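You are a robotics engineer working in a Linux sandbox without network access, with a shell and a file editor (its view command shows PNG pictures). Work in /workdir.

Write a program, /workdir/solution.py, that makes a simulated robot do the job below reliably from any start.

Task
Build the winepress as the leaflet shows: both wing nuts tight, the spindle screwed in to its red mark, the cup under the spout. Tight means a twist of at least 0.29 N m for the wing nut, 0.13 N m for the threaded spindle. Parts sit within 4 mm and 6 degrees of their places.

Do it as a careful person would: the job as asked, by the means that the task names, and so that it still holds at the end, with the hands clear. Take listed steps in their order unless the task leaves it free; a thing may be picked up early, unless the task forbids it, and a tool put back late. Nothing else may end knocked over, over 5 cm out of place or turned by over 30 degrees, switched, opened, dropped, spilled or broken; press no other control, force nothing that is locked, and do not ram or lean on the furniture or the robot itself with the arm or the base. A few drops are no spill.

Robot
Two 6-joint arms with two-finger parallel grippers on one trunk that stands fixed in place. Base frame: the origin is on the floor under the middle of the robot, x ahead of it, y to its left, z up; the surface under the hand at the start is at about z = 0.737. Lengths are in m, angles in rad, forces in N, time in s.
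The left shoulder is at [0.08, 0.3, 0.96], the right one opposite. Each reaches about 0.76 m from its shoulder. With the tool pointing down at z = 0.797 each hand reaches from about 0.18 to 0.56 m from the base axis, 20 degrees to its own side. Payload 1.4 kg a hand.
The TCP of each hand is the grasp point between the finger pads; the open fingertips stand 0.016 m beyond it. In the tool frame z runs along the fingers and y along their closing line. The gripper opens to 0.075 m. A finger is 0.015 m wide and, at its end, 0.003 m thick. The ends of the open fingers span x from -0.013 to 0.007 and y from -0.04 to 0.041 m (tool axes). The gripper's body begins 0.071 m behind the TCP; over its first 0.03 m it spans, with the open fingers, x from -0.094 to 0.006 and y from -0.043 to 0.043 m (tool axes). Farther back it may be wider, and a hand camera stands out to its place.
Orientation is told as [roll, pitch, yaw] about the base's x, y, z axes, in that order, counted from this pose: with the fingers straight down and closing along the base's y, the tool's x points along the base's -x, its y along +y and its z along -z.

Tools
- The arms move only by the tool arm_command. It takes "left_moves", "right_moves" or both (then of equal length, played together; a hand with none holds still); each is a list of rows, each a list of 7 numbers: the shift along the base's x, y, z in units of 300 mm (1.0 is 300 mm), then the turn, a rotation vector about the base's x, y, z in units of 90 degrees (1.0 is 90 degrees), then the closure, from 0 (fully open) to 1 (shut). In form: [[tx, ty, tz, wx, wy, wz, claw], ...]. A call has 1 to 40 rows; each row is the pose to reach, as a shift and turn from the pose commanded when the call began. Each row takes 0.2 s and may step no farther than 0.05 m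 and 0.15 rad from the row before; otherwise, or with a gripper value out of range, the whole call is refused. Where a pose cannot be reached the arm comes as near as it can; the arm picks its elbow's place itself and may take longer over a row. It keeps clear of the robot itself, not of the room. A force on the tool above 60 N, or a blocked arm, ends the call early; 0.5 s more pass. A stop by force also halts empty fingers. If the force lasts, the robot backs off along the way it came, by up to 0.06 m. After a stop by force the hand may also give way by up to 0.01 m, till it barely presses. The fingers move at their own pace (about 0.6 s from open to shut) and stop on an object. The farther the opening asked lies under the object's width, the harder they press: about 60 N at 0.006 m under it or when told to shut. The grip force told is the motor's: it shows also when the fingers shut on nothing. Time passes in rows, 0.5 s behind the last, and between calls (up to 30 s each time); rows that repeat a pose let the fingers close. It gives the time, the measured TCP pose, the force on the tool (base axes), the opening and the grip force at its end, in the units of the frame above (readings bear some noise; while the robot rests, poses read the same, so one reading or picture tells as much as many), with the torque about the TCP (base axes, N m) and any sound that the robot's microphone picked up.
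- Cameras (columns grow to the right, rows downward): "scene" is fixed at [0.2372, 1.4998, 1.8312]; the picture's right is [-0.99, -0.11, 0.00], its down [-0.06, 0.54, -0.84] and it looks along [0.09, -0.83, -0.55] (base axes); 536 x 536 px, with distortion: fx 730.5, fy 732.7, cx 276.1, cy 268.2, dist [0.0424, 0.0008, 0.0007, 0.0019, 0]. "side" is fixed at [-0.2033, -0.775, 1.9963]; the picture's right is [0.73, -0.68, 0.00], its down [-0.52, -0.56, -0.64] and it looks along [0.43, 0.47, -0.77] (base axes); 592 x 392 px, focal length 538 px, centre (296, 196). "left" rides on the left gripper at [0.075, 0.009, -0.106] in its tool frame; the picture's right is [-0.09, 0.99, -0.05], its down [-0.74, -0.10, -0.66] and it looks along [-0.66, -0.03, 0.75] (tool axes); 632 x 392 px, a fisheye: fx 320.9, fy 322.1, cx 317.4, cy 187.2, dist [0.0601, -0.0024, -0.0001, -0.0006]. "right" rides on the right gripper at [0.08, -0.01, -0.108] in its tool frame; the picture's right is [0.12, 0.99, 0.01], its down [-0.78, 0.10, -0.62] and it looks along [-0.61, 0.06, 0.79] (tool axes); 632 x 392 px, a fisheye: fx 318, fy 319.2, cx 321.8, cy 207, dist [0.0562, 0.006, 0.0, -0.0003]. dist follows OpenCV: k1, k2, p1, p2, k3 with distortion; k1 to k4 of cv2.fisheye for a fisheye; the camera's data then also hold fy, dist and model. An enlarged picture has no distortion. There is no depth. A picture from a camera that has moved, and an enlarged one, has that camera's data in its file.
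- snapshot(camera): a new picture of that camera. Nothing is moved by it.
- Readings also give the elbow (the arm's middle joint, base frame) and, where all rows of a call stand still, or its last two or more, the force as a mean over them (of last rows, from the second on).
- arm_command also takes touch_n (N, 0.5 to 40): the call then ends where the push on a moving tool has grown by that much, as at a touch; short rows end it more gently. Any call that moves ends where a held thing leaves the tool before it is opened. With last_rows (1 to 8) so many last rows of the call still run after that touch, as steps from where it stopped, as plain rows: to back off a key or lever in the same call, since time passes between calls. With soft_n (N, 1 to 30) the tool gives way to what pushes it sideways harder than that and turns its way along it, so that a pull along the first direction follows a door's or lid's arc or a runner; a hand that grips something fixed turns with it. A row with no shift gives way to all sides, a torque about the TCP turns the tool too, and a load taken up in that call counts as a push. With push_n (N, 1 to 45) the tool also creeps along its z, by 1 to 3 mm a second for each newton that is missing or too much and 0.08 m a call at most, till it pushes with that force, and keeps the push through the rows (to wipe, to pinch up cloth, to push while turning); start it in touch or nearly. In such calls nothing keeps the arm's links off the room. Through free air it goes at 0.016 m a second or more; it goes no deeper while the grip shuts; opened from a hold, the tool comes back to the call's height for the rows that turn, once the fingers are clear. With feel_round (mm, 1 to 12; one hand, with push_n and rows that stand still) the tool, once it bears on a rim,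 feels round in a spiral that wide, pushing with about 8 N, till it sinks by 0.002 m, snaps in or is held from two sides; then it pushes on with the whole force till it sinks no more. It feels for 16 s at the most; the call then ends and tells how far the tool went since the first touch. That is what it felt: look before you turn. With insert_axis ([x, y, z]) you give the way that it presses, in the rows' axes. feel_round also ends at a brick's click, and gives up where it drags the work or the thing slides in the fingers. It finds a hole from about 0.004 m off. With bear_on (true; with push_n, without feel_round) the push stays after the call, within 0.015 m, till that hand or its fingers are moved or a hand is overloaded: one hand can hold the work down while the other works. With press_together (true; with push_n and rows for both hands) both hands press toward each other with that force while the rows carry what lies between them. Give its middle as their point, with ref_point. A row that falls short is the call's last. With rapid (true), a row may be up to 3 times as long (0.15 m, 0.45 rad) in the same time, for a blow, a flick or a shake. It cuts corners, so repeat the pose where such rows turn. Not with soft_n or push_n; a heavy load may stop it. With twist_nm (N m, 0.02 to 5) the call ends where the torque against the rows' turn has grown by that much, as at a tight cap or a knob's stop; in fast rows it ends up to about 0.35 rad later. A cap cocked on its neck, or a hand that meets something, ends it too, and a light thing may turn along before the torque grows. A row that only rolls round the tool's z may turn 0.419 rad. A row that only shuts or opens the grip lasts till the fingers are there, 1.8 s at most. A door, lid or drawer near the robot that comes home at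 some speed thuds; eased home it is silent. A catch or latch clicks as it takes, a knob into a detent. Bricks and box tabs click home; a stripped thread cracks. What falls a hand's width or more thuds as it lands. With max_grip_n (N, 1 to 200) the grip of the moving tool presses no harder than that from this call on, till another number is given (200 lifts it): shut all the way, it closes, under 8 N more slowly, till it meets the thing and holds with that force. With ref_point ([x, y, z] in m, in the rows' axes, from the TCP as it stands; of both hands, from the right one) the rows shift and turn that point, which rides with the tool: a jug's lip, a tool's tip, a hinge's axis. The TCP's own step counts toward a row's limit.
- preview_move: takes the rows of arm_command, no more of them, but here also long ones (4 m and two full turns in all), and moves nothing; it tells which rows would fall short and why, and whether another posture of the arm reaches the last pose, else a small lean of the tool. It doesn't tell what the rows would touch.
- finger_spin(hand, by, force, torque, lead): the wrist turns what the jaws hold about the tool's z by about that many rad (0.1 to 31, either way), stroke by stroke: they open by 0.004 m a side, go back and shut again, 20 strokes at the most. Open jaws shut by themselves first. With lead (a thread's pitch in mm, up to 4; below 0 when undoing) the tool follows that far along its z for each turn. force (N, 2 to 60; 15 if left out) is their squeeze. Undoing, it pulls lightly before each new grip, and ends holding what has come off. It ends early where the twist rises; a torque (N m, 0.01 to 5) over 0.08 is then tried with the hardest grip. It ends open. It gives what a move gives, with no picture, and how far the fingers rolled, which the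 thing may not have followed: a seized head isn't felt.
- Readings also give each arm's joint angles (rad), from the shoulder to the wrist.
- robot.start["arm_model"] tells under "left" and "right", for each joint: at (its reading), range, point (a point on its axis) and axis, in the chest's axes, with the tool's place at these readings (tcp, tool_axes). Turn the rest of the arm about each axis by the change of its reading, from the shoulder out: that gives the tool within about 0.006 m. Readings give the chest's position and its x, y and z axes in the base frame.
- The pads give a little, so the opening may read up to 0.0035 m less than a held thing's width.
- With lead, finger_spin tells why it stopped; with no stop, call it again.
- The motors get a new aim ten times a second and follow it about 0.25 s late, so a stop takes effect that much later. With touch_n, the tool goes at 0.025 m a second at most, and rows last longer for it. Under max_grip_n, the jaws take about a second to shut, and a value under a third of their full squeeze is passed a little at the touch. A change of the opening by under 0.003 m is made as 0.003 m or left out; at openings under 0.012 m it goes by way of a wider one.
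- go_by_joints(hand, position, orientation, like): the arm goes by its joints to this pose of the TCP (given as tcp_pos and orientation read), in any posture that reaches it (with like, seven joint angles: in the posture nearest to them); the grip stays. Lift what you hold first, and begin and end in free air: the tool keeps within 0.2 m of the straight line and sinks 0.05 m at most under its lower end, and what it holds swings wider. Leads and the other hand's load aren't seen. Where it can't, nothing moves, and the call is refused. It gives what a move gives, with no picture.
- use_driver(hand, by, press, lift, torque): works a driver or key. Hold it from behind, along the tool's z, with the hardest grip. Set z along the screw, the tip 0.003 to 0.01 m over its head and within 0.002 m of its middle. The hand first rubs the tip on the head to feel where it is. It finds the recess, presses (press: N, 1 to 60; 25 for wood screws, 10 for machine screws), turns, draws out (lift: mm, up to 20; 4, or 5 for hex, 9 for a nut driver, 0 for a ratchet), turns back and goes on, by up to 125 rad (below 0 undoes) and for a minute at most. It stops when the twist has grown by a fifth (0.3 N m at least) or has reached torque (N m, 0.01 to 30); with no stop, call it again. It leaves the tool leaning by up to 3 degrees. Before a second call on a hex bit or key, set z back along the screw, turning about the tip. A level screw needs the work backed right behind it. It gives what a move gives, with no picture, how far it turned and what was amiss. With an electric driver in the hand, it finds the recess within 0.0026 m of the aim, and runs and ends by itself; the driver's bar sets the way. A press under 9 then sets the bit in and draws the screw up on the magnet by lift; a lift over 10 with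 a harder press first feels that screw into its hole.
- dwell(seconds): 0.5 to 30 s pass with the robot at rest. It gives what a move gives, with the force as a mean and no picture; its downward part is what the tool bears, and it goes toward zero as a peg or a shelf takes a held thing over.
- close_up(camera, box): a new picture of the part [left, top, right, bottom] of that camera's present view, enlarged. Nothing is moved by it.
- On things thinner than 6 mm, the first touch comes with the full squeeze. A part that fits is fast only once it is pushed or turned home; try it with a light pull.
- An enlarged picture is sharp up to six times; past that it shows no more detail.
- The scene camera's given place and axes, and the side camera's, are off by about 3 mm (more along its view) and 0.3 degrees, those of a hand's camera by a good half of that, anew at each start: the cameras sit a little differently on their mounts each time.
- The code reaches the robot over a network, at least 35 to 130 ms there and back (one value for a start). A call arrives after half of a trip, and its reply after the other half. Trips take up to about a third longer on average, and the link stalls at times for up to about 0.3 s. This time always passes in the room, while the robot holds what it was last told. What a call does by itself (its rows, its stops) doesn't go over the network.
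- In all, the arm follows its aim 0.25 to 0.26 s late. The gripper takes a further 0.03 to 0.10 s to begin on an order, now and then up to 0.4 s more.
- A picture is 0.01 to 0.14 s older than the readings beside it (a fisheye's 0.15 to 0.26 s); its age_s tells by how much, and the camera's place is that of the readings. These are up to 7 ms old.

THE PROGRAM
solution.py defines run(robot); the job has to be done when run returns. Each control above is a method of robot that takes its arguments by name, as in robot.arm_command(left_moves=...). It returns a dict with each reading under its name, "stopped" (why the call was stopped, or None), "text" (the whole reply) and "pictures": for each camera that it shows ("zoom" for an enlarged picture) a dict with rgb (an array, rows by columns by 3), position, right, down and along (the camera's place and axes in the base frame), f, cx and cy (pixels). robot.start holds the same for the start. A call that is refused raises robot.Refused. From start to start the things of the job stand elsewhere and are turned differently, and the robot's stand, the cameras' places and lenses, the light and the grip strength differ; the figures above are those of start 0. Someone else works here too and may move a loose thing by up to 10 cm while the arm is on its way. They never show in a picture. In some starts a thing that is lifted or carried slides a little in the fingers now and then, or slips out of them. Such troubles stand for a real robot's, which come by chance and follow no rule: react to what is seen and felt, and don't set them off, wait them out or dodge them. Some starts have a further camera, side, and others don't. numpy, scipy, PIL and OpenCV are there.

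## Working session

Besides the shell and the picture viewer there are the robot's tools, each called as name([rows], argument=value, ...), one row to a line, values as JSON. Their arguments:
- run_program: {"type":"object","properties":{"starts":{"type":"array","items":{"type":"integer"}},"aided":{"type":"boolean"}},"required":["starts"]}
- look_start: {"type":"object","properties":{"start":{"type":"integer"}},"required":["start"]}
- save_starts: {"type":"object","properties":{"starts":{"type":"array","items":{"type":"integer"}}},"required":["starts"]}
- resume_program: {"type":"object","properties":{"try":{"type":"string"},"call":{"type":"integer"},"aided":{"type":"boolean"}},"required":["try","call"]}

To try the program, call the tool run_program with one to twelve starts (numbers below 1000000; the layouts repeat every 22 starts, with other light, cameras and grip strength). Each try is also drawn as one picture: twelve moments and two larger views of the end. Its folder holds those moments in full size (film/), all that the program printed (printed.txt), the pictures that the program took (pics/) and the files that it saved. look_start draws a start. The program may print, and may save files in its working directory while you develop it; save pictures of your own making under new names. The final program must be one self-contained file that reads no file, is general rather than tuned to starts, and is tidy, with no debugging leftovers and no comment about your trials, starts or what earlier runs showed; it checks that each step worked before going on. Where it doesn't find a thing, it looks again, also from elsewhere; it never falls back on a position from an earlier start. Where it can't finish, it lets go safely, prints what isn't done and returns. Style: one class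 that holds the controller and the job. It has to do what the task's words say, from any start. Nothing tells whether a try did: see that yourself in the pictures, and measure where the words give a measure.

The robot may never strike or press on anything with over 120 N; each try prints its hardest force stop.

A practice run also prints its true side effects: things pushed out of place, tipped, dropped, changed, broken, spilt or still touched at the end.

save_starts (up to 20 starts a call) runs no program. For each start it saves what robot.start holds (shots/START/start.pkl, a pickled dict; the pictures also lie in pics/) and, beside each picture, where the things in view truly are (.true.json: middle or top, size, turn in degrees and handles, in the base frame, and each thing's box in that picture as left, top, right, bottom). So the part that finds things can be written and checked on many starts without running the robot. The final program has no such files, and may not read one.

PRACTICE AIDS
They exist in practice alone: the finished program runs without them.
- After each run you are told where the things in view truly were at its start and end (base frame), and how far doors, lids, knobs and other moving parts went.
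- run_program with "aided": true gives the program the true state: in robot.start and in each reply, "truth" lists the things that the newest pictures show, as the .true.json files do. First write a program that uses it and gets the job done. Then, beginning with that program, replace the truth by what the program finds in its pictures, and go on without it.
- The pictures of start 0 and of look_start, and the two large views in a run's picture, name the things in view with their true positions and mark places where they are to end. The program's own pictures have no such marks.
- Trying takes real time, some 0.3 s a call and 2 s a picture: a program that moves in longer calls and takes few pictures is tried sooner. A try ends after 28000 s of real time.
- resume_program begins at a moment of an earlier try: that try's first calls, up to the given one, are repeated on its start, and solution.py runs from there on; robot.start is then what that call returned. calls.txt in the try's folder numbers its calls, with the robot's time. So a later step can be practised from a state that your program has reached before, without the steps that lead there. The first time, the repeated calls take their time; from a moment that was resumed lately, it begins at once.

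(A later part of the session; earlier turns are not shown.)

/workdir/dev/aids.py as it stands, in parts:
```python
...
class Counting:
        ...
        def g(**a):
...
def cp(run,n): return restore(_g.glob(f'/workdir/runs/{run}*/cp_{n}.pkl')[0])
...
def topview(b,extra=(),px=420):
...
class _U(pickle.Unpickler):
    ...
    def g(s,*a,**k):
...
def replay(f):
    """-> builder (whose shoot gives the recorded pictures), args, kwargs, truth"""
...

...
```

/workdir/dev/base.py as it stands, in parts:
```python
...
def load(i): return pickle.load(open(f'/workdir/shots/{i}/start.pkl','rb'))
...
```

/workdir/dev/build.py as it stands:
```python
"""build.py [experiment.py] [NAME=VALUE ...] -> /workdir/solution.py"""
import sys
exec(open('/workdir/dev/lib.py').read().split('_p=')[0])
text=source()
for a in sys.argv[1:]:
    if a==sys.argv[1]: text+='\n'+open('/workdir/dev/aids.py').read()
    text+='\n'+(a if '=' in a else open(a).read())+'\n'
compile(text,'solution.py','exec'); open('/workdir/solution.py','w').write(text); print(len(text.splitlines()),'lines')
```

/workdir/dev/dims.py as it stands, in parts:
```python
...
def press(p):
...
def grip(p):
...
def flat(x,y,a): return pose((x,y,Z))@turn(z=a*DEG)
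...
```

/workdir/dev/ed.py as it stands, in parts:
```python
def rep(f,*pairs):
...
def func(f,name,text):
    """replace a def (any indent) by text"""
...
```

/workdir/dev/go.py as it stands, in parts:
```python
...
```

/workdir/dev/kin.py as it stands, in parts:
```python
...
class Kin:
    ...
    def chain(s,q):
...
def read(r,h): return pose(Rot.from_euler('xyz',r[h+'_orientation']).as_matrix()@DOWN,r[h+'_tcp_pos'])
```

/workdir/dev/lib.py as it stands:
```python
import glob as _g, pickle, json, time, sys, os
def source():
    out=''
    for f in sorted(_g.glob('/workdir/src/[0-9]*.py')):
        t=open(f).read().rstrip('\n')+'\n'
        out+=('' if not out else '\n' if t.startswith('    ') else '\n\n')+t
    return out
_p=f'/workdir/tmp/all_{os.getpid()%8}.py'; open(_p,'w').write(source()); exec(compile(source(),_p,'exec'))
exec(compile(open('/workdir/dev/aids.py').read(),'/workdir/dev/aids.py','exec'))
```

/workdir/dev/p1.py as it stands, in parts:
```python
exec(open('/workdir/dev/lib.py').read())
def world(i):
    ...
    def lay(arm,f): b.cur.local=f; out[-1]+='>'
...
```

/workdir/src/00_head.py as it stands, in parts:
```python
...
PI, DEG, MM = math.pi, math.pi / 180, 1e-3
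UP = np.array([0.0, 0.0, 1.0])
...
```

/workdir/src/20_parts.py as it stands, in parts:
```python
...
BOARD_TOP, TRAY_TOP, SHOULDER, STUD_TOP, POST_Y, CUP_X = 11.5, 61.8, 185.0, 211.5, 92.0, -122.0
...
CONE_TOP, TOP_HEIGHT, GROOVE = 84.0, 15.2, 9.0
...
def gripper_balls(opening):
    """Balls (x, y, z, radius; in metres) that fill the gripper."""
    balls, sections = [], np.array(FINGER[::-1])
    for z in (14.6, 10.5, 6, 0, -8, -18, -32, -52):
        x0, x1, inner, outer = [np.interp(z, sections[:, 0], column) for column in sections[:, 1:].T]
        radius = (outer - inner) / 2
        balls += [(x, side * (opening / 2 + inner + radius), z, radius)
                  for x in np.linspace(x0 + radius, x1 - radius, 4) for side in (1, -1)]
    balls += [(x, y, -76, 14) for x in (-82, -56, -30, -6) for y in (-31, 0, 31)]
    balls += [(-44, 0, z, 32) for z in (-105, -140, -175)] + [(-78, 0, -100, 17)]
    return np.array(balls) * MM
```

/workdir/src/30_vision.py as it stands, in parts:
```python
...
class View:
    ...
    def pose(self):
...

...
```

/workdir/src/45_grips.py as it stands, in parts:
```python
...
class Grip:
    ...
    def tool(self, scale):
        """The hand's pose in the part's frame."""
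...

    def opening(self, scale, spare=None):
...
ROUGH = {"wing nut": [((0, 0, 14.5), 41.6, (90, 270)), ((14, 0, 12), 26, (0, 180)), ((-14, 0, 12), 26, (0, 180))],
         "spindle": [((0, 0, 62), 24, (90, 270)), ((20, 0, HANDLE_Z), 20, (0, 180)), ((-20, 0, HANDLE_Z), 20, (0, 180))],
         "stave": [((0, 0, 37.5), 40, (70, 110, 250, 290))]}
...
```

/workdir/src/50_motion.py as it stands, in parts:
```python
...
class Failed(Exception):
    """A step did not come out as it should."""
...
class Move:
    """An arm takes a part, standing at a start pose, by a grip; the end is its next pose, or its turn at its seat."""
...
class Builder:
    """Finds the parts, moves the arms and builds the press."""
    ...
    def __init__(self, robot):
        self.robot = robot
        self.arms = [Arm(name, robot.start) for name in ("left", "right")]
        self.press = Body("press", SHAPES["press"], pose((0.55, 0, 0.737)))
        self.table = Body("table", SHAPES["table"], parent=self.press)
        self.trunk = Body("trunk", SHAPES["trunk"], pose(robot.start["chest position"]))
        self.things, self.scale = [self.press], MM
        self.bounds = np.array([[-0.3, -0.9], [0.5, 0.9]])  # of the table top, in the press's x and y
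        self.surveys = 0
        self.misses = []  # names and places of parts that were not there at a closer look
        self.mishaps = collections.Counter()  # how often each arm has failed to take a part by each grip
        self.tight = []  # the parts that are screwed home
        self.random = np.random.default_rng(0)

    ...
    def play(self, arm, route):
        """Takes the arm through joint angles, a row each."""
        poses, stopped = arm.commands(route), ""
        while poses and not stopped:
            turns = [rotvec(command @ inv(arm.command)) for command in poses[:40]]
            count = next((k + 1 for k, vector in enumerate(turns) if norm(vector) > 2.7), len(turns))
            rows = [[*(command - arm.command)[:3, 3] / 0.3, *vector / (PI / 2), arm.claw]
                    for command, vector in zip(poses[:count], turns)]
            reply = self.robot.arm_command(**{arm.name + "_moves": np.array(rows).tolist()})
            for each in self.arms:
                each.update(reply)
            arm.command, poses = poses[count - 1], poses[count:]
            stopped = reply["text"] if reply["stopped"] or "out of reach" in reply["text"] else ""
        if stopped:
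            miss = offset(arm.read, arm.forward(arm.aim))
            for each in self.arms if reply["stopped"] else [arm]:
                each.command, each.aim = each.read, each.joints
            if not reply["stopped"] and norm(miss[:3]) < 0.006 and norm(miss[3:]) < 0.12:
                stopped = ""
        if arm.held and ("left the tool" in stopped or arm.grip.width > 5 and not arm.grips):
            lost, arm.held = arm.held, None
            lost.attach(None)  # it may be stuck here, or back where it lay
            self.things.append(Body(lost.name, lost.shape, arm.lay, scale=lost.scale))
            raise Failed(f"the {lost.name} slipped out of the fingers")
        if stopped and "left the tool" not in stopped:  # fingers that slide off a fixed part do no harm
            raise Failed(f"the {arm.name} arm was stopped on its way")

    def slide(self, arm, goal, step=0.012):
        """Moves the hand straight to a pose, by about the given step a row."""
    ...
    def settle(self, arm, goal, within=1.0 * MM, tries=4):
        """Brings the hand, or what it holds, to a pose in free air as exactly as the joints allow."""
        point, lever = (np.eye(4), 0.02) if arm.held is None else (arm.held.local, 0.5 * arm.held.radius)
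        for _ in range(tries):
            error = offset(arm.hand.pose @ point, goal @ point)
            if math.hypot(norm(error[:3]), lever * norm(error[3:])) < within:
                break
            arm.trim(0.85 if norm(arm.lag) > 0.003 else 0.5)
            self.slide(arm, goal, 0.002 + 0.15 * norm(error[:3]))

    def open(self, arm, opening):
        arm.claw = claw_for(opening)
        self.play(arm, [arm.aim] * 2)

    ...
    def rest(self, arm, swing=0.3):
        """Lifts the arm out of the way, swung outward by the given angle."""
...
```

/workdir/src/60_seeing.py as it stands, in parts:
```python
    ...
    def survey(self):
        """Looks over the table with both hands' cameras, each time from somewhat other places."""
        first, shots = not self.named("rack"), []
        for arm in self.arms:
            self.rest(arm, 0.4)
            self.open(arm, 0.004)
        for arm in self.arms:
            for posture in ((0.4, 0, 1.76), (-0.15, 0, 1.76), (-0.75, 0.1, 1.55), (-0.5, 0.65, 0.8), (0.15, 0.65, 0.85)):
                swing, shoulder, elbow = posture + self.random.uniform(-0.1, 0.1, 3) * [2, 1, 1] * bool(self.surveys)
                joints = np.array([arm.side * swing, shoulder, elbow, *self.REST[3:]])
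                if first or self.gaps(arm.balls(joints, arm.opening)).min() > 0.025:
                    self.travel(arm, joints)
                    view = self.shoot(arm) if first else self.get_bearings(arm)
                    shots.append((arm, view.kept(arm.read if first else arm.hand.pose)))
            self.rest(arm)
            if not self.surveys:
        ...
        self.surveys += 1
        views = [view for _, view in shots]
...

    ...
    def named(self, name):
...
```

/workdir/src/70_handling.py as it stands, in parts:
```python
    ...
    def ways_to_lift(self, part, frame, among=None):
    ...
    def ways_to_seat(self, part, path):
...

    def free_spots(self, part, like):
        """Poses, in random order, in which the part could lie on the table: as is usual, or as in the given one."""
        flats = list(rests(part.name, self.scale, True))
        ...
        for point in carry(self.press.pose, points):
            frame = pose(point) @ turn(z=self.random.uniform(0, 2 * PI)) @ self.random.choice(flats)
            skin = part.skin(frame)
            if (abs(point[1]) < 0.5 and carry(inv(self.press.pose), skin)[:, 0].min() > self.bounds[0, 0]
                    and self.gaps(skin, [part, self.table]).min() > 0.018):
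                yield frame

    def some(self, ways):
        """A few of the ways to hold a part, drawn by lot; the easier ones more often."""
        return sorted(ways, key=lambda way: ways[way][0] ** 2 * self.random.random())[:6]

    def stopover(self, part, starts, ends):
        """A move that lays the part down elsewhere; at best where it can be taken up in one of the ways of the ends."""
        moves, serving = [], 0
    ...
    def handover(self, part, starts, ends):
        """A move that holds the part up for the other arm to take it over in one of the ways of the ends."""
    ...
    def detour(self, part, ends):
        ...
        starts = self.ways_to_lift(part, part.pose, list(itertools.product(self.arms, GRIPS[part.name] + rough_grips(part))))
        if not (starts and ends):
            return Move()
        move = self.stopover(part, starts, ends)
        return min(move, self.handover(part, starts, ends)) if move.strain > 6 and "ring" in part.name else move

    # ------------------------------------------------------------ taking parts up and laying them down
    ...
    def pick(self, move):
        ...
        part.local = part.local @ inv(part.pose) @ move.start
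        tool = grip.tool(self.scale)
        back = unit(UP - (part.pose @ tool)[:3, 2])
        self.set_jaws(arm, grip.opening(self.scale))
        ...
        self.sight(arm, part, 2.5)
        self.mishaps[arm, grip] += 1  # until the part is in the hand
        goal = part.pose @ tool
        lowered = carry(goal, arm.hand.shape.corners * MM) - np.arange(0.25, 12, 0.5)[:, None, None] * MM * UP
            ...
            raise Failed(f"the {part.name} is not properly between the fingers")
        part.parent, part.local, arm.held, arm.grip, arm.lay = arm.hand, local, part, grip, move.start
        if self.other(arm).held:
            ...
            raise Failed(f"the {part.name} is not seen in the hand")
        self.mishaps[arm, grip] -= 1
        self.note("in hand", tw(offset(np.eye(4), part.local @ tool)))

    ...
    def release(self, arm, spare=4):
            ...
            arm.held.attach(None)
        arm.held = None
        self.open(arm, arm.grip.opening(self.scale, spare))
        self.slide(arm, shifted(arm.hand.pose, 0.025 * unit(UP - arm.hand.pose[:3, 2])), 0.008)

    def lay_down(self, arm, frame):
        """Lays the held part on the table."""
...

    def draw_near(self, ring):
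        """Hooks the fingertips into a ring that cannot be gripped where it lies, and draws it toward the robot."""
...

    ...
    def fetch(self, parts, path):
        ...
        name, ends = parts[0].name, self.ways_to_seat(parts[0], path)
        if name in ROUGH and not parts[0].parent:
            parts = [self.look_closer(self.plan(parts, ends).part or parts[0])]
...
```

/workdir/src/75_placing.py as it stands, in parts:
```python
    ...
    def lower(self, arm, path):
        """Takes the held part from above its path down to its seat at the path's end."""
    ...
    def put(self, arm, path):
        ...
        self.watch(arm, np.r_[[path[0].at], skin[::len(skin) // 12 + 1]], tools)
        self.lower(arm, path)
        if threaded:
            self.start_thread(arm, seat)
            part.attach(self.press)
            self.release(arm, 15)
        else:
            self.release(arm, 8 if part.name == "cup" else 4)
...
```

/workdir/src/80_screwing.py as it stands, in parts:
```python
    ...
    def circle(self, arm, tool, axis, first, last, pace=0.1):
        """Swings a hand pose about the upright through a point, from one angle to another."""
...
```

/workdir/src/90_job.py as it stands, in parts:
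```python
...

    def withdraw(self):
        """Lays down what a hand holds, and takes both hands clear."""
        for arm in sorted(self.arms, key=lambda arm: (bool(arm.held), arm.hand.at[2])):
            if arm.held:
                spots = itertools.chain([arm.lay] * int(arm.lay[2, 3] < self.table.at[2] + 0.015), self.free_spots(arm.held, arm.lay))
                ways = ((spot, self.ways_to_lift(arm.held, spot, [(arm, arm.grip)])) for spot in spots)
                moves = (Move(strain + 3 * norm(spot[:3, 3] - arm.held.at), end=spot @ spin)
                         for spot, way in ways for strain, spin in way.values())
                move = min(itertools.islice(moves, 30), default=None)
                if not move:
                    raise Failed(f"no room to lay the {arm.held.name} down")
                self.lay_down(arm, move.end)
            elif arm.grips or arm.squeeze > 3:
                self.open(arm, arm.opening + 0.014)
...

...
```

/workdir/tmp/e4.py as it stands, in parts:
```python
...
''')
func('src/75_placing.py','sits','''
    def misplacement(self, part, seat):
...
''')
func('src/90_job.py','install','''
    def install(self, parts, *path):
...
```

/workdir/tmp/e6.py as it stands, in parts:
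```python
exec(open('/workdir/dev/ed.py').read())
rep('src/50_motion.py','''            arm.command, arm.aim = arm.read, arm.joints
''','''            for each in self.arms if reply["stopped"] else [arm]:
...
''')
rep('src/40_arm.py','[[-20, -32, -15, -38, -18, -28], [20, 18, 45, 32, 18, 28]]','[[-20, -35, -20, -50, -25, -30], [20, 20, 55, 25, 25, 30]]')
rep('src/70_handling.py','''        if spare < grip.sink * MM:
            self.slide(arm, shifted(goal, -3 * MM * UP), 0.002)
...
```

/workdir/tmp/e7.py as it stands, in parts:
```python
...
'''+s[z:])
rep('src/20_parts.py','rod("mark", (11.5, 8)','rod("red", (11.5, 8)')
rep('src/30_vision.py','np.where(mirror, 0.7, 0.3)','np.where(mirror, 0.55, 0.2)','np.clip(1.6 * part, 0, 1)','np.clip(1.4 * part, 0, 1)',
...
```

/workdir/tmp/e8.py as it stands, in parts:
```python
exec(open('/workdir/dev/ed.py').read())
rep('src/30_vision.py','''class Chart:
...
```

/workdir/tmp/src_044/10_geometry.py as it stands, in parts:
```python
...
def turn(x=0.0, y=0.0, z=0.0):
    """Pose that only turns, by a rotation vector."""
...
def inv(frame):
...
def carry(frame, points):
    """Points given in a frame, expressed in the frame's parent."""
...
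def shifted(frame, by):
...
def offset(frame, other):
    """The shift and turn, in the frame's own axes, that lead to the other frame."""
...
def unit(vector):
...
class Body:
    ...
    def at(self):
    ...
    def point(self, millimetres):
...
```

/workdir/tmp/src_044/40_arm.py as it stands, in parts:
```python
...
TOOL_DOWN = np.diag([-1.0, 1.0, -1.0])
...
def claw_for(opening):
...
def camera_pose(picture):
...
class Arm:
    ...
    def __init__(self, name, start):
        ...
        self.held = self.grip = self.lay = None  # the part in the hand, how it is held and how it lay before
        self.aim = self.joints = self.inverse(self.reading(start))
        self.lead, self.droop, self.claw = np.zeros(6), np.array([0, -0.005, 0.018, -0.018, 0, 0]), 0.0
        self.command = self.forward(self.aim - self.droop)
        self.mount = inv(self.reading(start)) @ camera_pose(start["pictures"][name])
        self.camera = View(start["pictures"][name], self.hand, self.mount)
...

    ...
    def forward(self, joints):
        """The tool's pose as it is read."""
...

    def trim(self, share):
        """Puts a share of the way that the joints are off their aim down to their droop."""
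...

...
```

```bash
cd /workdir && sed -n '1,/FAIL: call 71/p' runs/045_start32/log.txt | grep -v "^  look" | tail -22 | cut -c1-260; echo; sed -n '1,/FAIL: call 105/p' runs/044_start23/log.txt | grep -E "^  \[" | cut -c1-260; grep -E "^  \[" runs/045_start40/log.txt | cut -c1-260; echo; cat runs/04[345]_*/log.txt | grep -E "^  \[" | sed -E 's/[0-9]+(\.[0-9]+)?/N/g; s/(left|right) (hand|arm)/X/g' | sort | uniq -c | sort -rn | cut -c1-250 | head -20
```

```text
   leg [-0.54  1.52 -3.21]
press 10 [0.615, -0.0, 0.727] 0.99
full rack 1.52 0 [0.49, 0.292, 0.767]; leaflet 1.41 0 [0.981, 0.198, 0.849]; foot ring 1.2 1.01 [0.754, 0.197, 0.736]; top ring 1.56 0 [0.73, -0.256, 0.734]; beam 1.55 0 [0.57, -0.259, 0.739]; plate 1.48 0 [0.734, 0.393, 0.756]; block 1.63 0 [0.416, -0.401, 0.
plan foot ring -; -;
   leg [-2.54  2.26  2.25]
   leg [-0.52 -0.33  0.77]
   leg [ 0.   -0.42  0.46]
foot ring 1.5 0 [0.71, 0.227, 0.736]; plan foot ring -; 22.1 left 126 48 1.5;
   leg [ 0.54 -2.25  1.95]
   leg [0.74 1.15 3.05]
closed 23.6 22.1 [0.5 0.9 -0.2|-0.3 0.2 -0.2]
in hand [-0.5 -0.6 -0.2|-1.0 0.2 -0.7]
   leg [ 9.96  0.84 10.52]
   leg [ 4.77 -1.17  5.93]
  [57 left hand out of reach, approached as far as the arm can: row 1 (row 1: the arm can't take that pose from this posture; short by 0.0 m and 0.052 rad)]
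   leg [-15.73   1.84 -11.92]
   leg [ -8.98   2.83 -10.54]
foot ring 1.49 0 [0.71, 0.257, 0.736]; plan foot ring -; 22.0 left 126 48 1.5;
   leg [-10.22  -0.9  -12.35]
   leg [-10.42   0.2  -10.05]
Trying to set the foot ring: the fingers do not get around the foot ring.
## FAIL: call 71 t=146.0

  [93 right hand out of reach, approached as far as the arm can: row 1 (row 1: the arm can't take that pose from this posture; short by 0.0 m and 0.052 rad)]
  [240 stopped in row 4 (left hand): the held thing left the tool; =m]
  [342 left hand out of reach, approached as far as the arm can: row 1 (row 1: the arm can't take that pose from this posture; short by 0.0 m and 0.052 rad)]

     12   [N stopped in row N (X): the held thing left the tool; =m]
      3   [N X out of reach, approached as far as the arm can: row N (row N: the arm can't take that pose from this posture; short by N m and N rad)]
      1   [N stopped in row N (X): the force on the tool passed its limit at N N (the readings are from after the stop); =m]
      1   [N X out of reach, approached as far as the arm can: row N (row N: the arm is stretched; short by N m and N rad)]
      1   [N X out of reach, approached as far as the arm can: row N (row N: joint N at its end (N is at the shoulder); short by N m and N rad)]
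```

```bash
cd /workdir/runs/045_start41 && cp look345.jpg /workdir/tmp/m1.jpg; cd /workdir; cat > tmp/a.py <<'E'
exec(open('/workdir/dev/lib.py').read())
b,a,k,_=replay('runs/045_start41/rec/inspect345.pkl'); arm=a[0]
for y in (POST_Y,-POST_Y):
    print([ (carry(inv(arm.hand.pose),b.press.point((0,y,z)))*1e3).round() for z in (STUD_TOP,SHOULDER,150)])
print(arm.mount[:3,3]*1e3, arm.force, arm.torque, 'in tool',arm.hand.pose[:3,:3].T@arm.force,arm.hand.pose[:3,:3].T@arm.torque)
F=arm.hand.pose[:3,:3].T@arm.force;T=arm.hand.pose[:3,:3].T@arm.torque; print('line of force', np.cross(F,T)/(F@F)*1e3, unit(F))
E
python3 tmp/a.py
```

```text
[array([ -17.,  124., -115.]), array([ -3., 125., -94.]), array([ 16., 126., -67.])]
[array([-98., -19., -53.]), array([-84., -18., -32.]), array([-65., -16.,  -5.])]
[  81.5   -12.5  -107.12] [-18.8  14.1  26.3] [-1.93 -2.64  0.02] in tool [  4.45   2.27 -34.91] [ 0.42 -3.24 -0.15]
line of force [-91.2  -11.27 -12.35] [ 0.13  0.06 -0.99]
```

View /workdir/tmp/m1.jpg

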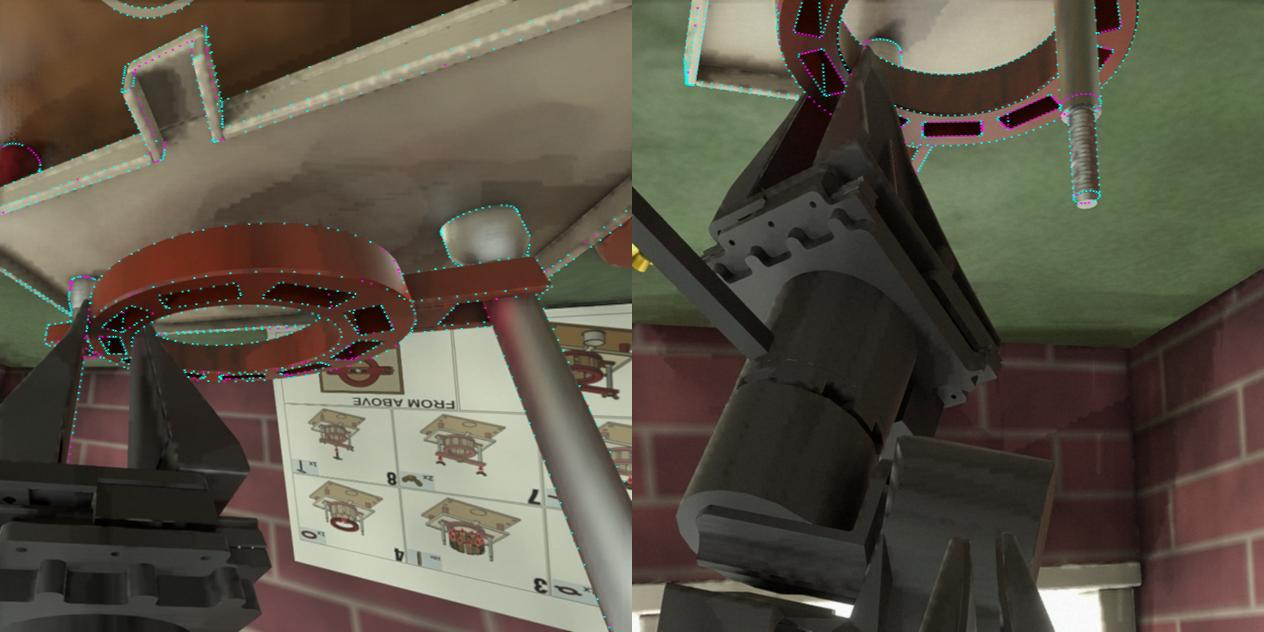

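```bash
cd /workdir && grep -h -A3 "out of reach, app" runs/0[34]*/log.txt runs/0[0-3]*/printed.txt 2>/dev/null | grep -E "out of reach|leg" | sed 's/hand out of reach, approached as far as the arm can//' | cut -c1-330 | awk '/row/{k=$0; gsub(/[0-9.]+/,"",k); n[k]++; show=(n[k]<3)} show' | head -60
```

```text
  [234 left : row 2 (row 2: the arm would meet the robot's body; short by 0.003 m and 0.035 rad) stops so far: 1, the hardest at 78 N]
  [236 left : row 1 (row 1: the arm would meet the robot's body; short by 0.008 m and 0.035 rad) stops so far: 1, the hardest at 78 N]
  [185 right : row 3 (row 3: the arm would meet the robot's body; short by 0.011 m and 0.0 rad)]
   leg [ -9.91   6.4  -10.28]
  [221 right : row 4 (row 4: the arm would meet the other arm; short by 0.003 m and 0.0 rad) the right forearm leant on something, up to 16 N]
   leg [-31.69  19.56  -7.21]
  [223 right : row 1 (row 1: the arm would meet the other arm; short by 0.006 m and 0.052 rad) the right forearm leant on something, up to 11 N]
  [227 right : row 2 (row 2: the arm would meet the other arm; short by 0.003 m and 0.0 rad)]
  [117 right : row 5 (row 5: the arm would meet the robot's body; short by 0.015 m and 0.0 rad)]
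   leg [ 0.68 -1.65  1.97]
  [622 left : row 19 (row 19: the arm would meet the robot's body; short by 0.012 m and 0.07 rad)]
  [822 right : row 1 (row 1: the arm can't take that pose from this posture; short by 0.0 m and 0.07 rad)]
   leg [ 7.59  3.86 -5.82]
  [93 right : row 1 (row 1: the arm can't take that pose from this posture; short by 0.0 m and 0.052 rad)]
  [128 right : row 1 (row 1: joint 4 at its end (1 is at the shoulder); short by 0.007 m and 0.0 rad)]
   leg [0.03 0.48 1.81]
   leg [ 3.96 -0.98  2.29]
  [57 left : row 1 (row 1: the arm can't take that pose from this posture; short by 0.0 m and 0.052 rad)]
   leg [-15.73   1.84 -11.92]
   leg [ -8.98   2.83 -10.54]
  [99 left : row 14 (row 14: the arm is stretched; short by 0.01 m and 0.017 rad)]
   leg [-1.84  3.99 -1.01]
   leg [-4.88 -2.2  -6.54]
  [342 left : row 1 (row 1: the arm can't take that pose from this posture; short by 0.0 m and 0.052 rad)]
   leg [-11.87   3.93  -5.61]
   leg [-5.51  2.26 -2.18]
   leg [-9.52  0.79 -1.22]
  [63 right : row 5 (row 5: the arm would meet the other arm; short by 0.006 m and 0.0 rad)]
   leg [2.9 5.8 2.6|-0.7 2.0 1.7]
```

```bash
cd /workdir && sed -n 51,59p runs/045_start32/calls.txt; cat > dev/x10.py <<'E'
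def run(robot):
    def show(r): print(np.round(np.array(r['left_tcp_pos'])*1e3,1),np.round(np.array(r['left_orientation'])*1e3),r['left_wrist_force'],[l for l in r['text'].split('\n') if 'reach' in l][:1] and 'SHORT')
    show(robot.start); print(robot.start['left_joint angles'])
    c=claw_for(0.012)
    show(robot.arm_command(left_moves=[[0,0,0,0,0,0,c]]*3))
    show(robot.arm_command(left_moves=[[0,0,0,0,0,0,claw_for(0.04)]]*3))
    show(robot.arm_command(left_moves=[[0,0,0.1,0,0,0,claw_for(0.04)]]*3))
    show(robot.arm_command(left_moves=[[0,0,0.1,0,0,0,claw_for(0.04)]]*3))
E
python3 dev/build.py dev/x10.py; cat > tmp/a.py <<'E'
exec(open('/workdir/dev/lib.py').read())
b=cp('045_start32',71); a=b.arms[0]
for f in sorted(_g.glob('runs/045_start32/pics/*left.json'))[5:16]:
    p=json.load(open(f)); T=camera_pose(p)@inv(a.mount); print(f[-14:],(T[:3,3]*1e3).round(1),(Rotation.from_matrix(T[:3,:3]@TOOL_DOWN.T).as_euler('xyz')*1e3).round())
E
python3 tmp/a.py
```

```text
51 114.1 s arm_command
52 114.2 s snapshot
53 115.7 s arm_command
54 116.9 s arm_command
55 119.0 s arm_command
56 119.8 s arm_command
57 121.2 s arm_command
58 122.8 s arm_command
59 125.3 s arm_command
2444 lines
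/017_left.json [ 494.5  369.1 1004.2] [  -1. -259.  145.]
/036_left.json [704.5 217.3 789.2] [  652.  -405. -1261.]
/044_left.json [641.3 256.3 847.8] [ -53. -645. -455.]
/047_left.json [641.8 194.2 847.5] [ -30. -639.  323.]
/053_left.json [651.7 214.7 789.2] [ -79. -823. -874.]
/055_left.json [660.  205.2 774.8] [ -83. -833. -869.]
/062_left.json [654.4 195.  768.9] [-127. -800. -843.]
/066_left.json [662.5 220.8 765.4] [-105. -801. -671.]
/075_left.json [652.5 284.9 862.8] [ -30. -678. -433.]
/078_left.json [649.8 222.9 859.2] [ -43. -652.  380.]
/083_left.json [666.5 233.4 802.6] [ -47. -835. -704.]
```

resume_program(try="045_start32", call=57)

```text
start 32: the program ran to its end; ended at 126 s after 4 calls; force stops 0; side effects: none; picture: runs/046_start32/film.png
truly, at the start (base frame, m): slotted foot ring middle [0.756, 0.197, 0.739], turned 0.0 degrees; beech stave middle [0.43, 0.362, 0.774], turned 21.0 degrees; beech stave middle [0.447, 0.321, 0.774], turned -157.0 degrees; beech stave middle [0.464, 0.28, 0.774], turned -157.0 degrees; beech stave middle [0.481, 0.239, 0.774], turned 21.0 degrees; beech stave middle [0.498, 0.198, 0.774], turned -157.0 degrees; beech stave middle [0.485, 0.385, 0.774], turned -157.0 degrees; beech stave middle [0.502, 0.344, 0.774], turned -157.0 degrees; beech stave middle [0.519, 0.303, 0.774], turned -157.0 degrees; beech stave middle [0.536, 0.262, 0.774], turned -157.0 degrees; beech stave middle [0.553, 0.221, 0.774], turned -157.0 degrees; grooved top ring middle [0.733, -0.255, 0.738], turned 28.0 degrees; pressing plate middle [0.734, 0.393, 0.76], turned 23.0 degrees; cross beam middle [0.572, -0.258, 0.742], turned -91.0 degrees; juice cup middle [0.464, -0.168, 0.751], turned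 95.0 degrees; wing nut middle [0.527, -0.463, 0.738], turned 28.0 degrees
truly, at the end (base frame, m): slotted foot ring middle [0.713, 0.256, 0.739], turned 10.0 degrees; beech stave middle [0.43, 0.362, 0.774], turned 21.0 degrees; beech stave middle [0.447, 0.321, 0.774], turned -157.0 degrees; beech stave middle [0.464, 0.28, 0.774], turned -157.0 degrees; beech stave middle [0.481, 0.239, 0.774], turned 21.0 degrees; beech stave middle [0.498, 0.198, 0.774], turned -157.0 degrees; beech stave middle [0.485, 0.385, 0.774], turned -157.0 degrees; beech stave middle [0.502, 0.344, 0.774], turned -157.0 degrees; beech stave middle [0.519, 0.303, 0.774], turned -157.0 degrees; beech stave middle [0.536, 0.262, 0.774], turned -157.0 degrees; beech stave middle [0.553, 0.221, 0.774], turned -157.0 degrees; grooved top ring middle [0.733, -0.255, 0.738], turned 28.0 degrees; pressing plate middle [0.734, 0.393, 0.76], turned 23.0 degrees; cross beam middle [0.572, -0.258, 0.742], turned -91.0 degrees; juice cup middle [0.464, -0.168, 0.751], turned 95.0 degrees; wing nut middle [0.527, -0.463, 0.738], turned 28.0 degrees
[673.  221.7 746.8] [ -75. -838. -696.] [-3.3, 0.1, 1.0] SHORT
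[0.016, 1.244, 0.0, 0.96, 0.269, 1.019, -0.517]
[672.3 221.2 746.6] [ -82. -840. -690.] [2.4, 0.0, 3.2] []
[672.7 220.4 746.8] [ -80. -839. -689.] [-2.9, 0.1, 0.5] []
[681.5 218.6 779. ] [ -77. -841. -695.] [2.2, 0.0, -1.4] []
[678.8 219.4 808.8] [ -80. -840. -693.] [-1.8, 0.3, -0.6] []
```

```bash
cd /workdir && cat > tmp/e.py <<'E'
exec(open('/workdir/dev/ed.py').read())
rep('src/20_parts.py','''    balls += [(x, y, -76, 14)''','''    balls += [(-85, side * (opening / 2 + 13), -64, 11) for side in (1, -1)]
    balls += [(x, y, -76, 14)''')
rep('src/40_arm.py','''        self.lead, self.droop, self.claw = np.zeros(6), np.array([0, -0.005, 0.018, -0.018, 0, 0]), 0.0
        self.command = self.forward(self.aim - self.droop)
''','''        self.lead, self.claw = np.zeros(6), 0.0
        self.anchor()
''','        self.aim = self.joints = self.inverse','        self.joints = self.inverse',
'''    def trim(self, share):''','''    def anchor(self):
        """Works out anew, from where the arm stands and its usual droop, which pose is commanded."""
        self.aim, self.droop = self.joints, np.array([0, -0.005, 0.018, -0.018, 0, 0])
        self.command = self.forward(self.aim + self.lead - self.droop)

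    def trim(self, share):''')
rep('src/50_motion.py','''        if stopped:
            miss = offset(arm.read, arm.forward(arm.aim))
            for each in self.arms if reply["stopped"] else [arm]:
                each.command, each.aim = each.read, each.joints
            if not reply["stopped"] and norm(miss[:3]) < 0.006 and norm(miss[3:]) < 0.12:
                stopped = ""
''','''        if stopped and reply["stopped"]:  # both arms are now commanded to where they are
            for each in self.arms:
                each.command, each.aim = each.read, each.joints
        elif norm(arm.lag) < 0.006 and norm(arm.aim - arm.joints) < 0.12:
            stopped = ""
        elif stopped:
            arm.anchor()
''','''0.5 * arm.held.radius)
        for _ in range(tries):''','''0.5 * arm.held.radius)
        droop = arm.droop
        for _ in range(tries):''',
'''0.15 * norm(error[:3]))
''','''0.15 * norm(error[:3]))
            if norm(arm.force) > 22 and norm(arm.lag) > 0.003:
                arm.droop = droop
                raise Failed(f"the {arm.name} hand meets something")
''','how often each arm has failed to take a part by each grip','how often each arm has had a setback with each grip')
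rep('src/70_handling.py','        self.mishaps[arm, grip] += 1  # until the part is in the hand\n','','        self.mishaps[arm, grip] -= 1\n','',
'''        tool = grip.tool(self.scale)
        back''','''        arm.grip, tool = grip, grip.tool(self.scale)
        back''',
'part.parent, part.local, arm.held, arm.grip, arm.lay = arm.hand, local, part, grip, move.start','part.parent, part.local, arm.held, arm.lay = arm.hand, local, part, move.start',
'''        arm.held = None
        self.open(arm, arm.grip.opening(self.scale, spare))''','''        opening, arm.held, arm.grip = arm.grip.opening(self.scale, spare), None, None
        self.open(arm, opening)''',
'''def free_spots(self, part, like):
        """Poses, in random order, in which the part could lie on the table: as is usual, or as in the given one."""''',
'''def free_spots(self, part, like, lean=0.0):
        """Random poses in which the part could be laid on the table: as is usual or as in the given one, but for a lean."""''',
'''            frame = pose(point) @ turn(z=self.random.uniform(0, 2 * PI)) @ self.random.choice(flats)
            skin = part.skin(frame)
''','''            first, second = [turn(z=angle) for angle in self.random.uniform(0, 2 * PI, 2)]
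            frame = pose(point) @ first @ turn(x=lean) @ second @ self.random.choice(flats)
            skin = part.skin(frame)
''','''                yield frame
''','''                yield shifted(frame, bool(lean) * (point[2] - skin[:, 2].min()) * UP)
''',
'''    def draw_near(''','''    def lay_aside(self, arm):
        """Lays the held part back where it lay, or else nearby; edge first if the grip does not allow it to be laid flat."""
        part, back = arm.held, [arm.lay] * int(arm.lay[2, 3] < self.table.at[2] + 0.015)
        for lean in (0, 9 * DEG, 16 * DEG):
            ways = ((spot, self.ways_to_lift(part, spot, [(arm, arm.grip)]))
                    for spot in itertools.chain(back, self.free_spots(part, arm.lay, lean)))
            moves = (Move(strain + 3 * norm(spot[:3, 3] - part.at), end=spot @ spin)
                     for spot, way in ways for strain, spin in way.values())
            move = min(itertools.islice(moves, 30), default=None)
            if move:
                return self.lay_down(arm, move.end)
        raise Failed(f"no room to lay the {part.name} down")

    def draw_near(''')
func('src/90_job.py','withdraw','''
    def withdraw(self):
        """Lays down what a hand holds, and takes both hands clear."""
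        for arm in sorted(self.arms, key=lambda arm: (bool(arm.held), arm.hand.at[2])):
            self.mishaps[arm, arm.grip] += 1
            if arm.held:
                self.lay_aside(arm)
            elif arm.grips or arm.squeeze > 3:
                self.open(arm, arm.opening + 0.014)
            arm.grip = None
            self.rest(arm, 0.4)
            arm.anchor()
''')
rep('src/75_placing.py','''        self.lower(arm, path)
        if threaded:''','''        try:
            self.lower(arm, path)
        except Failed:
            self.slide(arm, start, 0.006)  # back out the way that it went in
            raise
        if threaded:''')
E
python3 tmp/e.py; grep -n "arm.grip\b" src/*.py | grep -v "arm.grips" | cut -c1-170; cat > tmp/a.py <<'E'
exec(open('/workdir/dev/lib.py').read())
for run,n in (('045_start45',86),('045_start29',74),('045_start30',35)):
    b=cp(run,n); a=[a for a in b.arms if a.held][0]; t=time.time()
    b.lay_down=lambda a,f: print(f[:3,3],f[:3,2],(f@a.grip.tool(b.scale))[:3,3],time.time()-t)
    b.lay_aside(a)
E
python3 tmp/a.py;  timeout 400 bash tmp/both.sh dev/p1.py "1 0 2 3 4 5 6 14 15" "7 8 9 10 11 12 13 16" 2>&1 | sed 's/ST.*RIN/../' | cut -c1-200
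```

```text
src/70_handling.py:111:        arm.grip, tool = grip, grip.tool(self.scale)
src/70_handling.py:154:        opening, arm.held, arm.grip = arm.grip.opening(self.scale, spare), None, None
src/70_handling.py:162:        self.look([self.shoot(arm)], {part: self.in_hand(arm, 0.6)} if arm.grip.rough is None else {}, [self.press])
src/70_handling.py:172:            ways = ((spot, self.ways_to_lift(part, spot, [(arm, arm.grip)]))
src/75_placing.py:84:        part, seat, loose, height = arm.held, path[-1], arm.held.name in LOOSE_FITS, arm.grip.above - 4
src/75_placing.py:98:                if self.sits(part, seat, 1.8 + 0.3 * attempt if loose else 5, arm.grip.above + (2.5 if loose else 4.5)):
src/75_placing.py:108:        end = self.hand_for(arm, shifted(seat.pose, arm.grip.above * MM * UP))
src/90_job.py:89:            self.mishaps[arm, arm.grip] += 1
src/90_job.py:94:            arm.grip = None
[0.53 0.5  0.76] [ 0.09 -0.26  0.96] [0.57 0.54 0.79] 2.0838868618011475
1 RIN drag r48^1:3> r48^1 .. l48^1 PLA l48^6 BEA r53 NUT r40~:4> l96 (l70,120) NUT r18~:3> r72 (r70,125) SPI r78 (r82,115) CUP l48^1 PRE 16s
0 RIN r38^1 .. l38^1 PLA l38^1 BEA r48 NUT r0~:4> r64 (l70,130) NUT r96:3 (r70,130) SPI r86 (r82,110) CUP r58^1 PRE 17s
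2 RIN l48^1 .. r48^1 PLA l48^6 BEA r48 NUT r72 (l70,120) NUT r18~:3> r64 (r70,130) SPI r134> r86 (l82,115) CUP r38^1 PRE 13s
3 RIN l32^1:21> l38^1:21> l38^1:21> l32^1:21> l38^1:21> !!no way to take 18s
4 RIN drag drag r43^1 .. l48^1 PLA l43^6 BEA r53 NUT r40~:4> r72 (l70,130) NUT l120:3> r96 (r70,120) SPI r18~> r86 (r82,120) CUP r43^1 PRE 15s
5 RIN l48^1:3> l38^1 .. r43^1 PLA l32^1 BEA r48 NUT r72 (l70,130) NUT r96 (r70,130) SPI r32~:3> r78 (r82,115) CUP r43^1 PRE 15s
6 RIN drag r48^1 .. l48^1 PLA l48^1:3> r38^1 BEA r53 NUT r72 (l70,120) NUT r120> r88 (r70,130) SPI l134:3> l94 (r82,115) CUP r43^1 PRE 19s
14 RIN r48^1 .. l48^1 PLA l48^14:3 BEA r43 NUT r0~:3> r72 (l70,120) NUT r40~:4> r88 (r70,130) SPI r32~> r86 (l82,115) CUP r38^1 PRE 17s
15 RIN r48^1 .. l38^1:5 = r64^1:5 PLA l53^1:21> l53^1:3> r43^6 BEA r53> r48 NUT r32~:4> r64 (r70,100) NUT r104> r88 (r70,130) SPI r32~:3> r78 (r82,110) CUP r32^1 PRE 22s
7 RIN r43^1:5> r48^1 .. l38^1 PLA l32^1 BEA l48 NUT l96 (l70,130) NUT r0~> r88 (r70,120) SPI r18~:3> r86 (l82,110) CUP l48^1 PRE 17s
8 RIN r48^1:4 .. l48^1 PLA l43^6 BEA r53 NUT r40~:5> l96 (l70,130) NUT r18~:3> r96 (r70,120) SPI r18~> r78 (r82,120) CUP l38^1 PRE 18s
9 RIN drag drag r43^1> r48^1 .. l38^1 PLA l38^1 BEA r48 NUT r0~:5> r72 (l70,130) NUT r46~:4> r96 (r70,130) SPI r18~> r86 (l82,115) CUP r48^1 PRE 21s
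10 RIN l53^1:6> l48^1 .. r43^1 PLA l58^1:4> l48^14:3 BEA r53 NUT l80 (l70,120) NUT r120> r88 (r70,120) SPI r86 (r82,120) CUP r48^1 PRE 14s
11 RIN r38^1> r32^1 .. l43^1 PLA l43^1 BEA r48 NUT l96 (l70,130) NUT r112> r80 (r70,130) SPI r70 (l82,120) CUP r38^1 PRE 15s
12 RIN l38^1 .. r43^1 PLA l32^1 BEA r38 NUT r96:4> r64 (l70,130) NUT r0~:3> r80 (r70,130) SPI r86 (l82,110) CUP r-15^1 PRE 23s
13 RIN r43^1 .. l38^1 PLA l38^1 BEA r48 NUT r64 (l70,130) NUT r18~> r80 (r70,130) SPI r86 (r82,110) CUP r43^1 PRE 16s
16 RIN r48^1 .. l48^1 PLA l48^14:4 BEA r43 NUT r0~:3> r72 (l70,130) NUT r112> r88 (r70,130) SPI r18~:3> r70 (r82,110) CUP r32^1 PRE 20sTraceback (most recent call last):
  File "/workdir/tmp/a.py", line 5, in <module>
    b.lay_aside(a)
    ~~~~~~~~~~~^^^
  File "/workdir/tmp/all_7.py", line 1862, in lay_aside
    raise Failed(f"no room to lay the {part.name} down")
Failed: no room to lay the foot ring down
```

```bash
cd /workdir && cat > tmp/e.py <<'E'
exec(open('/workdir/dev/ed.py').read())
rep('src/70_handling.py','''        """Lays the held part back where it lay, or else nearby; edge first if the grip does not allow it to be laid flat."""''',
'''        """Lays the held part back where it lay, or else nearby.

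        If its grip does not let it lie flat, it stays in the hand for another try; after that it is laid down edge first."""''',
'for lean in (0, 9 * DEG, 16 * DEG):','for lean in (0, 9 * DEG, 16 * DEG, 22 * DEG)[:self.mishaps[arm, arm.grip]]:',
'''                return self.lay_down(arm, move.end)
        raise Failed(f"no room to lay the {part.name} down")
''','''                self.lay_down(arm, move.end)
                break
''',
'''        if name in ROUGH and not parts[0].parent:''','''        for arm in self.arms:
            if arm.held and (arm, arm.grip) in ends:
                return Move(0, arm, arm.grip, arm.held, end=ends[arm, arm.grip][1])
        if name in ROUGH and not parts[0].parent:''')
rep('src/90_job.py','''            arm.grip = None
            self.rest(arm, 0.4)
            arm.anchor()
''','''            self.rest(arm, 0.4)
            if not arm.held:
                arm.grip = None
                arm.anchor()
''')
E
python3 tmp/e.py; cat > tmp/a.py <<'E'
import sys; sys.argv=['x']
exec(open('/workdir/dev/p1.py').read())
b=world(3); Builder.note=lambda *a,**k:None
p=b.named('foot ring')[0]; path=[b.press.spot(0, 0, z, PI / 2) for z in (STUD_TOP, CONE_TOP, TRAY_TOP)]
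ends=b.ways_to_seat(p,path); S=lambda W:[(a.name[0],g.azimuth,g.tilt,round(float(s),1)) for (a,g),(s,_) in W.items()]
st=b.ways_to_lift(p,p.pose); print(p.at,b.press.at); print('ends',S(ends)); print('starts',S(st))
t=time.time(); sp=[s for _ in range(4) for s in b.free_spots(p,p.pose)]; print(len(sp),time.time()-t)
im=topview(b,px=700).copy(); n=0;m=0
for s in sp:
    on=b.ways_to_lift(p,s,ends); off=b.ways_to_lift(p,s,st); n+=bool(on and off); m+=bool(on)
    cv2.circle(im,(int((.65-s[1,3])*700),int((.95-s[0,3])*700)),2,(255,255,0) if on and off else (255,0,0) if on else (0,0,255) if off else (0,0,0),-1)
print(n,m,time.time()-t); Image.fromarray(im).save('tmp/m1.png')
for k in range(4):
    t=time.time(); print(b.handover(p,st,ends).strain,time.time()-t)
E
python3 tmp/a.py
```

```text
[0.62 0.14 0.74] [ 0.61 -0.1   0.74]
ends [('l', 216, 58, 1.1), ('l', 216, 64, 0.7), ('l', 216, 70, 1.0), ('l', 234, 64, 0.8), ('l', 234, 70, 1.1), ('r', -54, 38, 0.7), ('r', -54, 43, 0.5), ('r', -54, 48, 0.5), ('r', -54, 53, 0.4), ('r', -54, 58, 0.4), ('r', -54, 64, 0.5), ('r', -36, 32, 1.9), ('r', -36, 38, 0.7), ('r', -36, 43, 0.5), ('r', -36, 48, 0.5), ('r', -36, 53, 0.5), ('r', -36, 58, 0.5), ('r', -36, 64, 0.6), ('r', -18, 38, 1.0), ('r', -18, 43, 1.2), ('r', 216, 64, 2.8), ('r', 234, 38, 1.2), ('r', 234, 43, 0.8), ('r', 234, 48, 0.7), ('r', 234, 53, 0.7), ('r', 234, 58, 0.7), ('r', 234, 64, 0.8)]
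starts [('l', 0, 15, 1.6), ('l', 18, 15, 1.3), ('l', 216, 0, 1.9), ('l', 216, 15, 2.2), ('l', 36, 0, 3.1), ('l', 36, 15, 1.4), ('l', 234, 15, 1.2), ('l', 234, 25, 0.8), ('l', 234, 32, 0.7), ('l', 234, 38, 0.7), ('l', 234, 43, 0.9), ('l', 54, 0, 1.4)]
361 2.4766669273376465
14 16 9.471567630767822
inf 1.9198179244995117
inf 1.9119312763214111
inf 2.1715919971466064
inf 2.0320730209350586
```

View /workdir/tmp/m1.png

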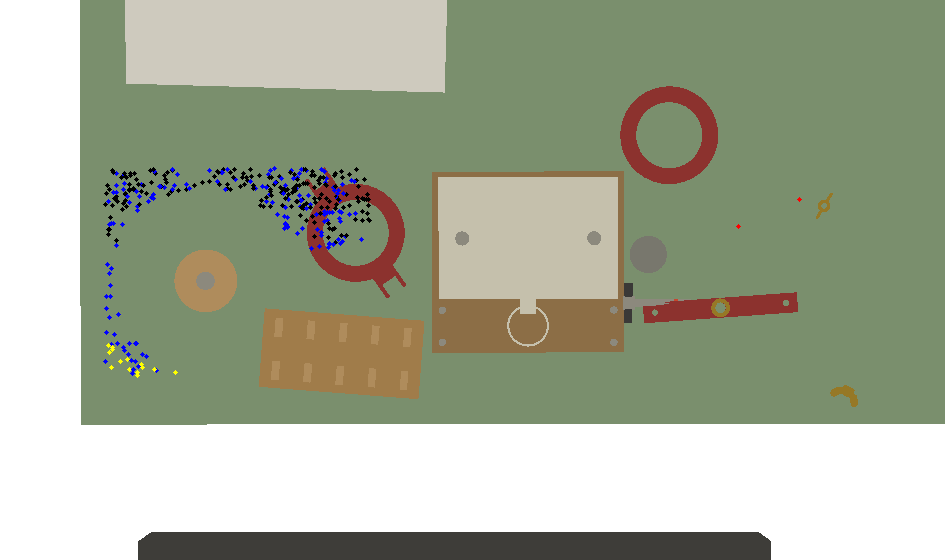

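```bash
cd /workdir && cat > tmp/e.py <<'E'
exec(open('/workdir/dev/ed.py').read())
func('src/70_handling.py','some','''
    def some(self, ways):
        """A few of each arm's ways to hold a part, drawn by lot; the easier ones more often."""
        drawn = sorted(ways, key=lambda way: ways[way][0] ** 2 * self.random.random())
        return [way for arm in self.arms for way in [way for way in drawn if way[0] is arm][:5]]
''')
rep('src/70_handling.py','''        if not (starts and ends):
            return Move()
        move = self.stopover(part, starts, ends)
        return min(move, self.handover(part, starts, ends)) if move.strain > 6 and "ring" in part.name else move
''','''        move = Move()
        for enough in np.linspace(3.5, 9, 12):
            if starts and ends and move.strain > enough:
                move = min(move, self.stopover(part, starts, ends))
                if move.strain > 6 and "ring" in part.name:
                    move = min(move, self.handover(part, starts, ends))
        return move
''')
E
python3 tmp/e.py; timeout 560 bash tmp/both.sh dev/p1.py "1 0 2 3 4 5 6 14 15" "7 8 9 10 11 12 13 16" 2>&1 | sed 's/ST.*RIN/../;s/ ([lr][0-9,]*)//g' | cut -c1-200; python3 dev/build.py dev/go.py MAXFAIL=6; python3 -m pyflakes solution.py 2>&1 | head -3
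```

```text
1 RIN drag r48^1> r48^1 .. l48^1 PLA l48^6 BEA r53 NUT l18~:3> l96 NUT r18~:3> r88 SPI r78 CUP l48^1 PRE 18s
0 RIN r38^1 .. l38^1 PLA l38^1 BEA r48 NUT r18~:3> r64 NUT r96:3 SPI r86 CUP r58^1 PRE 18s
2 RIN l48^1 .. r48^1 PLA l48^6 BEA r48 NUT r72 NUT r18~:3> r72 SPI r134> r86 CUP r38^1 PRE 16s
3 RIN l32^1:4> l58^1 .. r48^1 PLA l32^1:4> r43^6 BEA r48 NUT r0~:3> r64 NUT r46~:3> r48 SPI r110> r94 CUP r43^1 PRE 26s
4 RIN drag drag r43^1 .. l48^1 PLA l43^6 BEA r53 NUT r40~:4> r72 NUT l120> r88 SPI r18~> r86 CUP r43^1 PRE 16s
5 RIN l48^1:3> l38^1 .. r43^1 PLA l32^1 BEA r48 NUT r72 NUT r96 SPI r18~:3> r78 CUP r43^1 PRE 18s
6 RIN drag r48^1 .. l48^1 PLA l43^1:4> r43^1 BEA r53 NUT r72 NUT r128> r88 SPI l134:3> l94 CUP r43^1 PRE 22s
14 RIN r48^1 .. l48^1 PLA l48^14:3 BEA r43 NUT r0~:4> l96 NUT r40~:4> r72 SPI r32~:3> r86 CUP r38^1 PRE 20s
15 RIN r48^1 .. l38^1:5> l64^1 PLA l53^1:3> r43^6 BEA r53> r48 NUT r32~:4> r64 NUT r104> r88 SPI r32~:4> r94 CUP r32^1 PRE 25s
7 RIN r43^1:4> r48^1 .. l38^1 PLA l32^1 BEA l48 NUT l96 NUT r0~:3> r88 SPI r18~:3> r78 CUP l48^1 PRE 20s
8 RIN r48^1:4 .. l48^1 PLA l43^6 BEA r53 NUT r18~:4> l80 NUT r0~:3> r96 SPI r18~> r86 CUP l38^1 PRE 25s
9 RIN drag drag r43^1> r48^1 .. l38^1 PLA l38^1 BEA r48 NUT r0~:5> r72 NUT r46~:4> r96 SPI r18~:3> r86 CUP r48^1 PRE 29s
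10 RIN l53^1:6> l53^1 .. r43^1 PLA l58^1:4> l48^14:3 BEA r53 NUT l80 NUT r112> r88 SPI r86 CUP r48^1 PRE 23s
11 RIN r38^1> r32^1 .. l43^1 PLA l43^1 BEA r48 NUT l96 NUT r120> r80 SPI r70 CUP r38^1 PRE 17s
12 RIN l38^1 .. r43^1 PLA l32^1 BEA r38 NUT r104:4> r64 NUT r18~:3> r80 SPI r86 CUP r-15^1 PRE 25s
13 RIN r43^1 .. l38^1 PLA l38^1 BEA r48 NUT r64 NUT r18~> r80 SPI r86 CUP r43^1 PRE 17s
16 RIN r48^1 .. l48^1 PLA l48^14:4 BEA r43 NUT r144:3> r72 NUT r112> r72 SPI r18~:3> r70 CUP r32^1 PRE 21s
2491 lines
python3.13: No module named pyflakes
```

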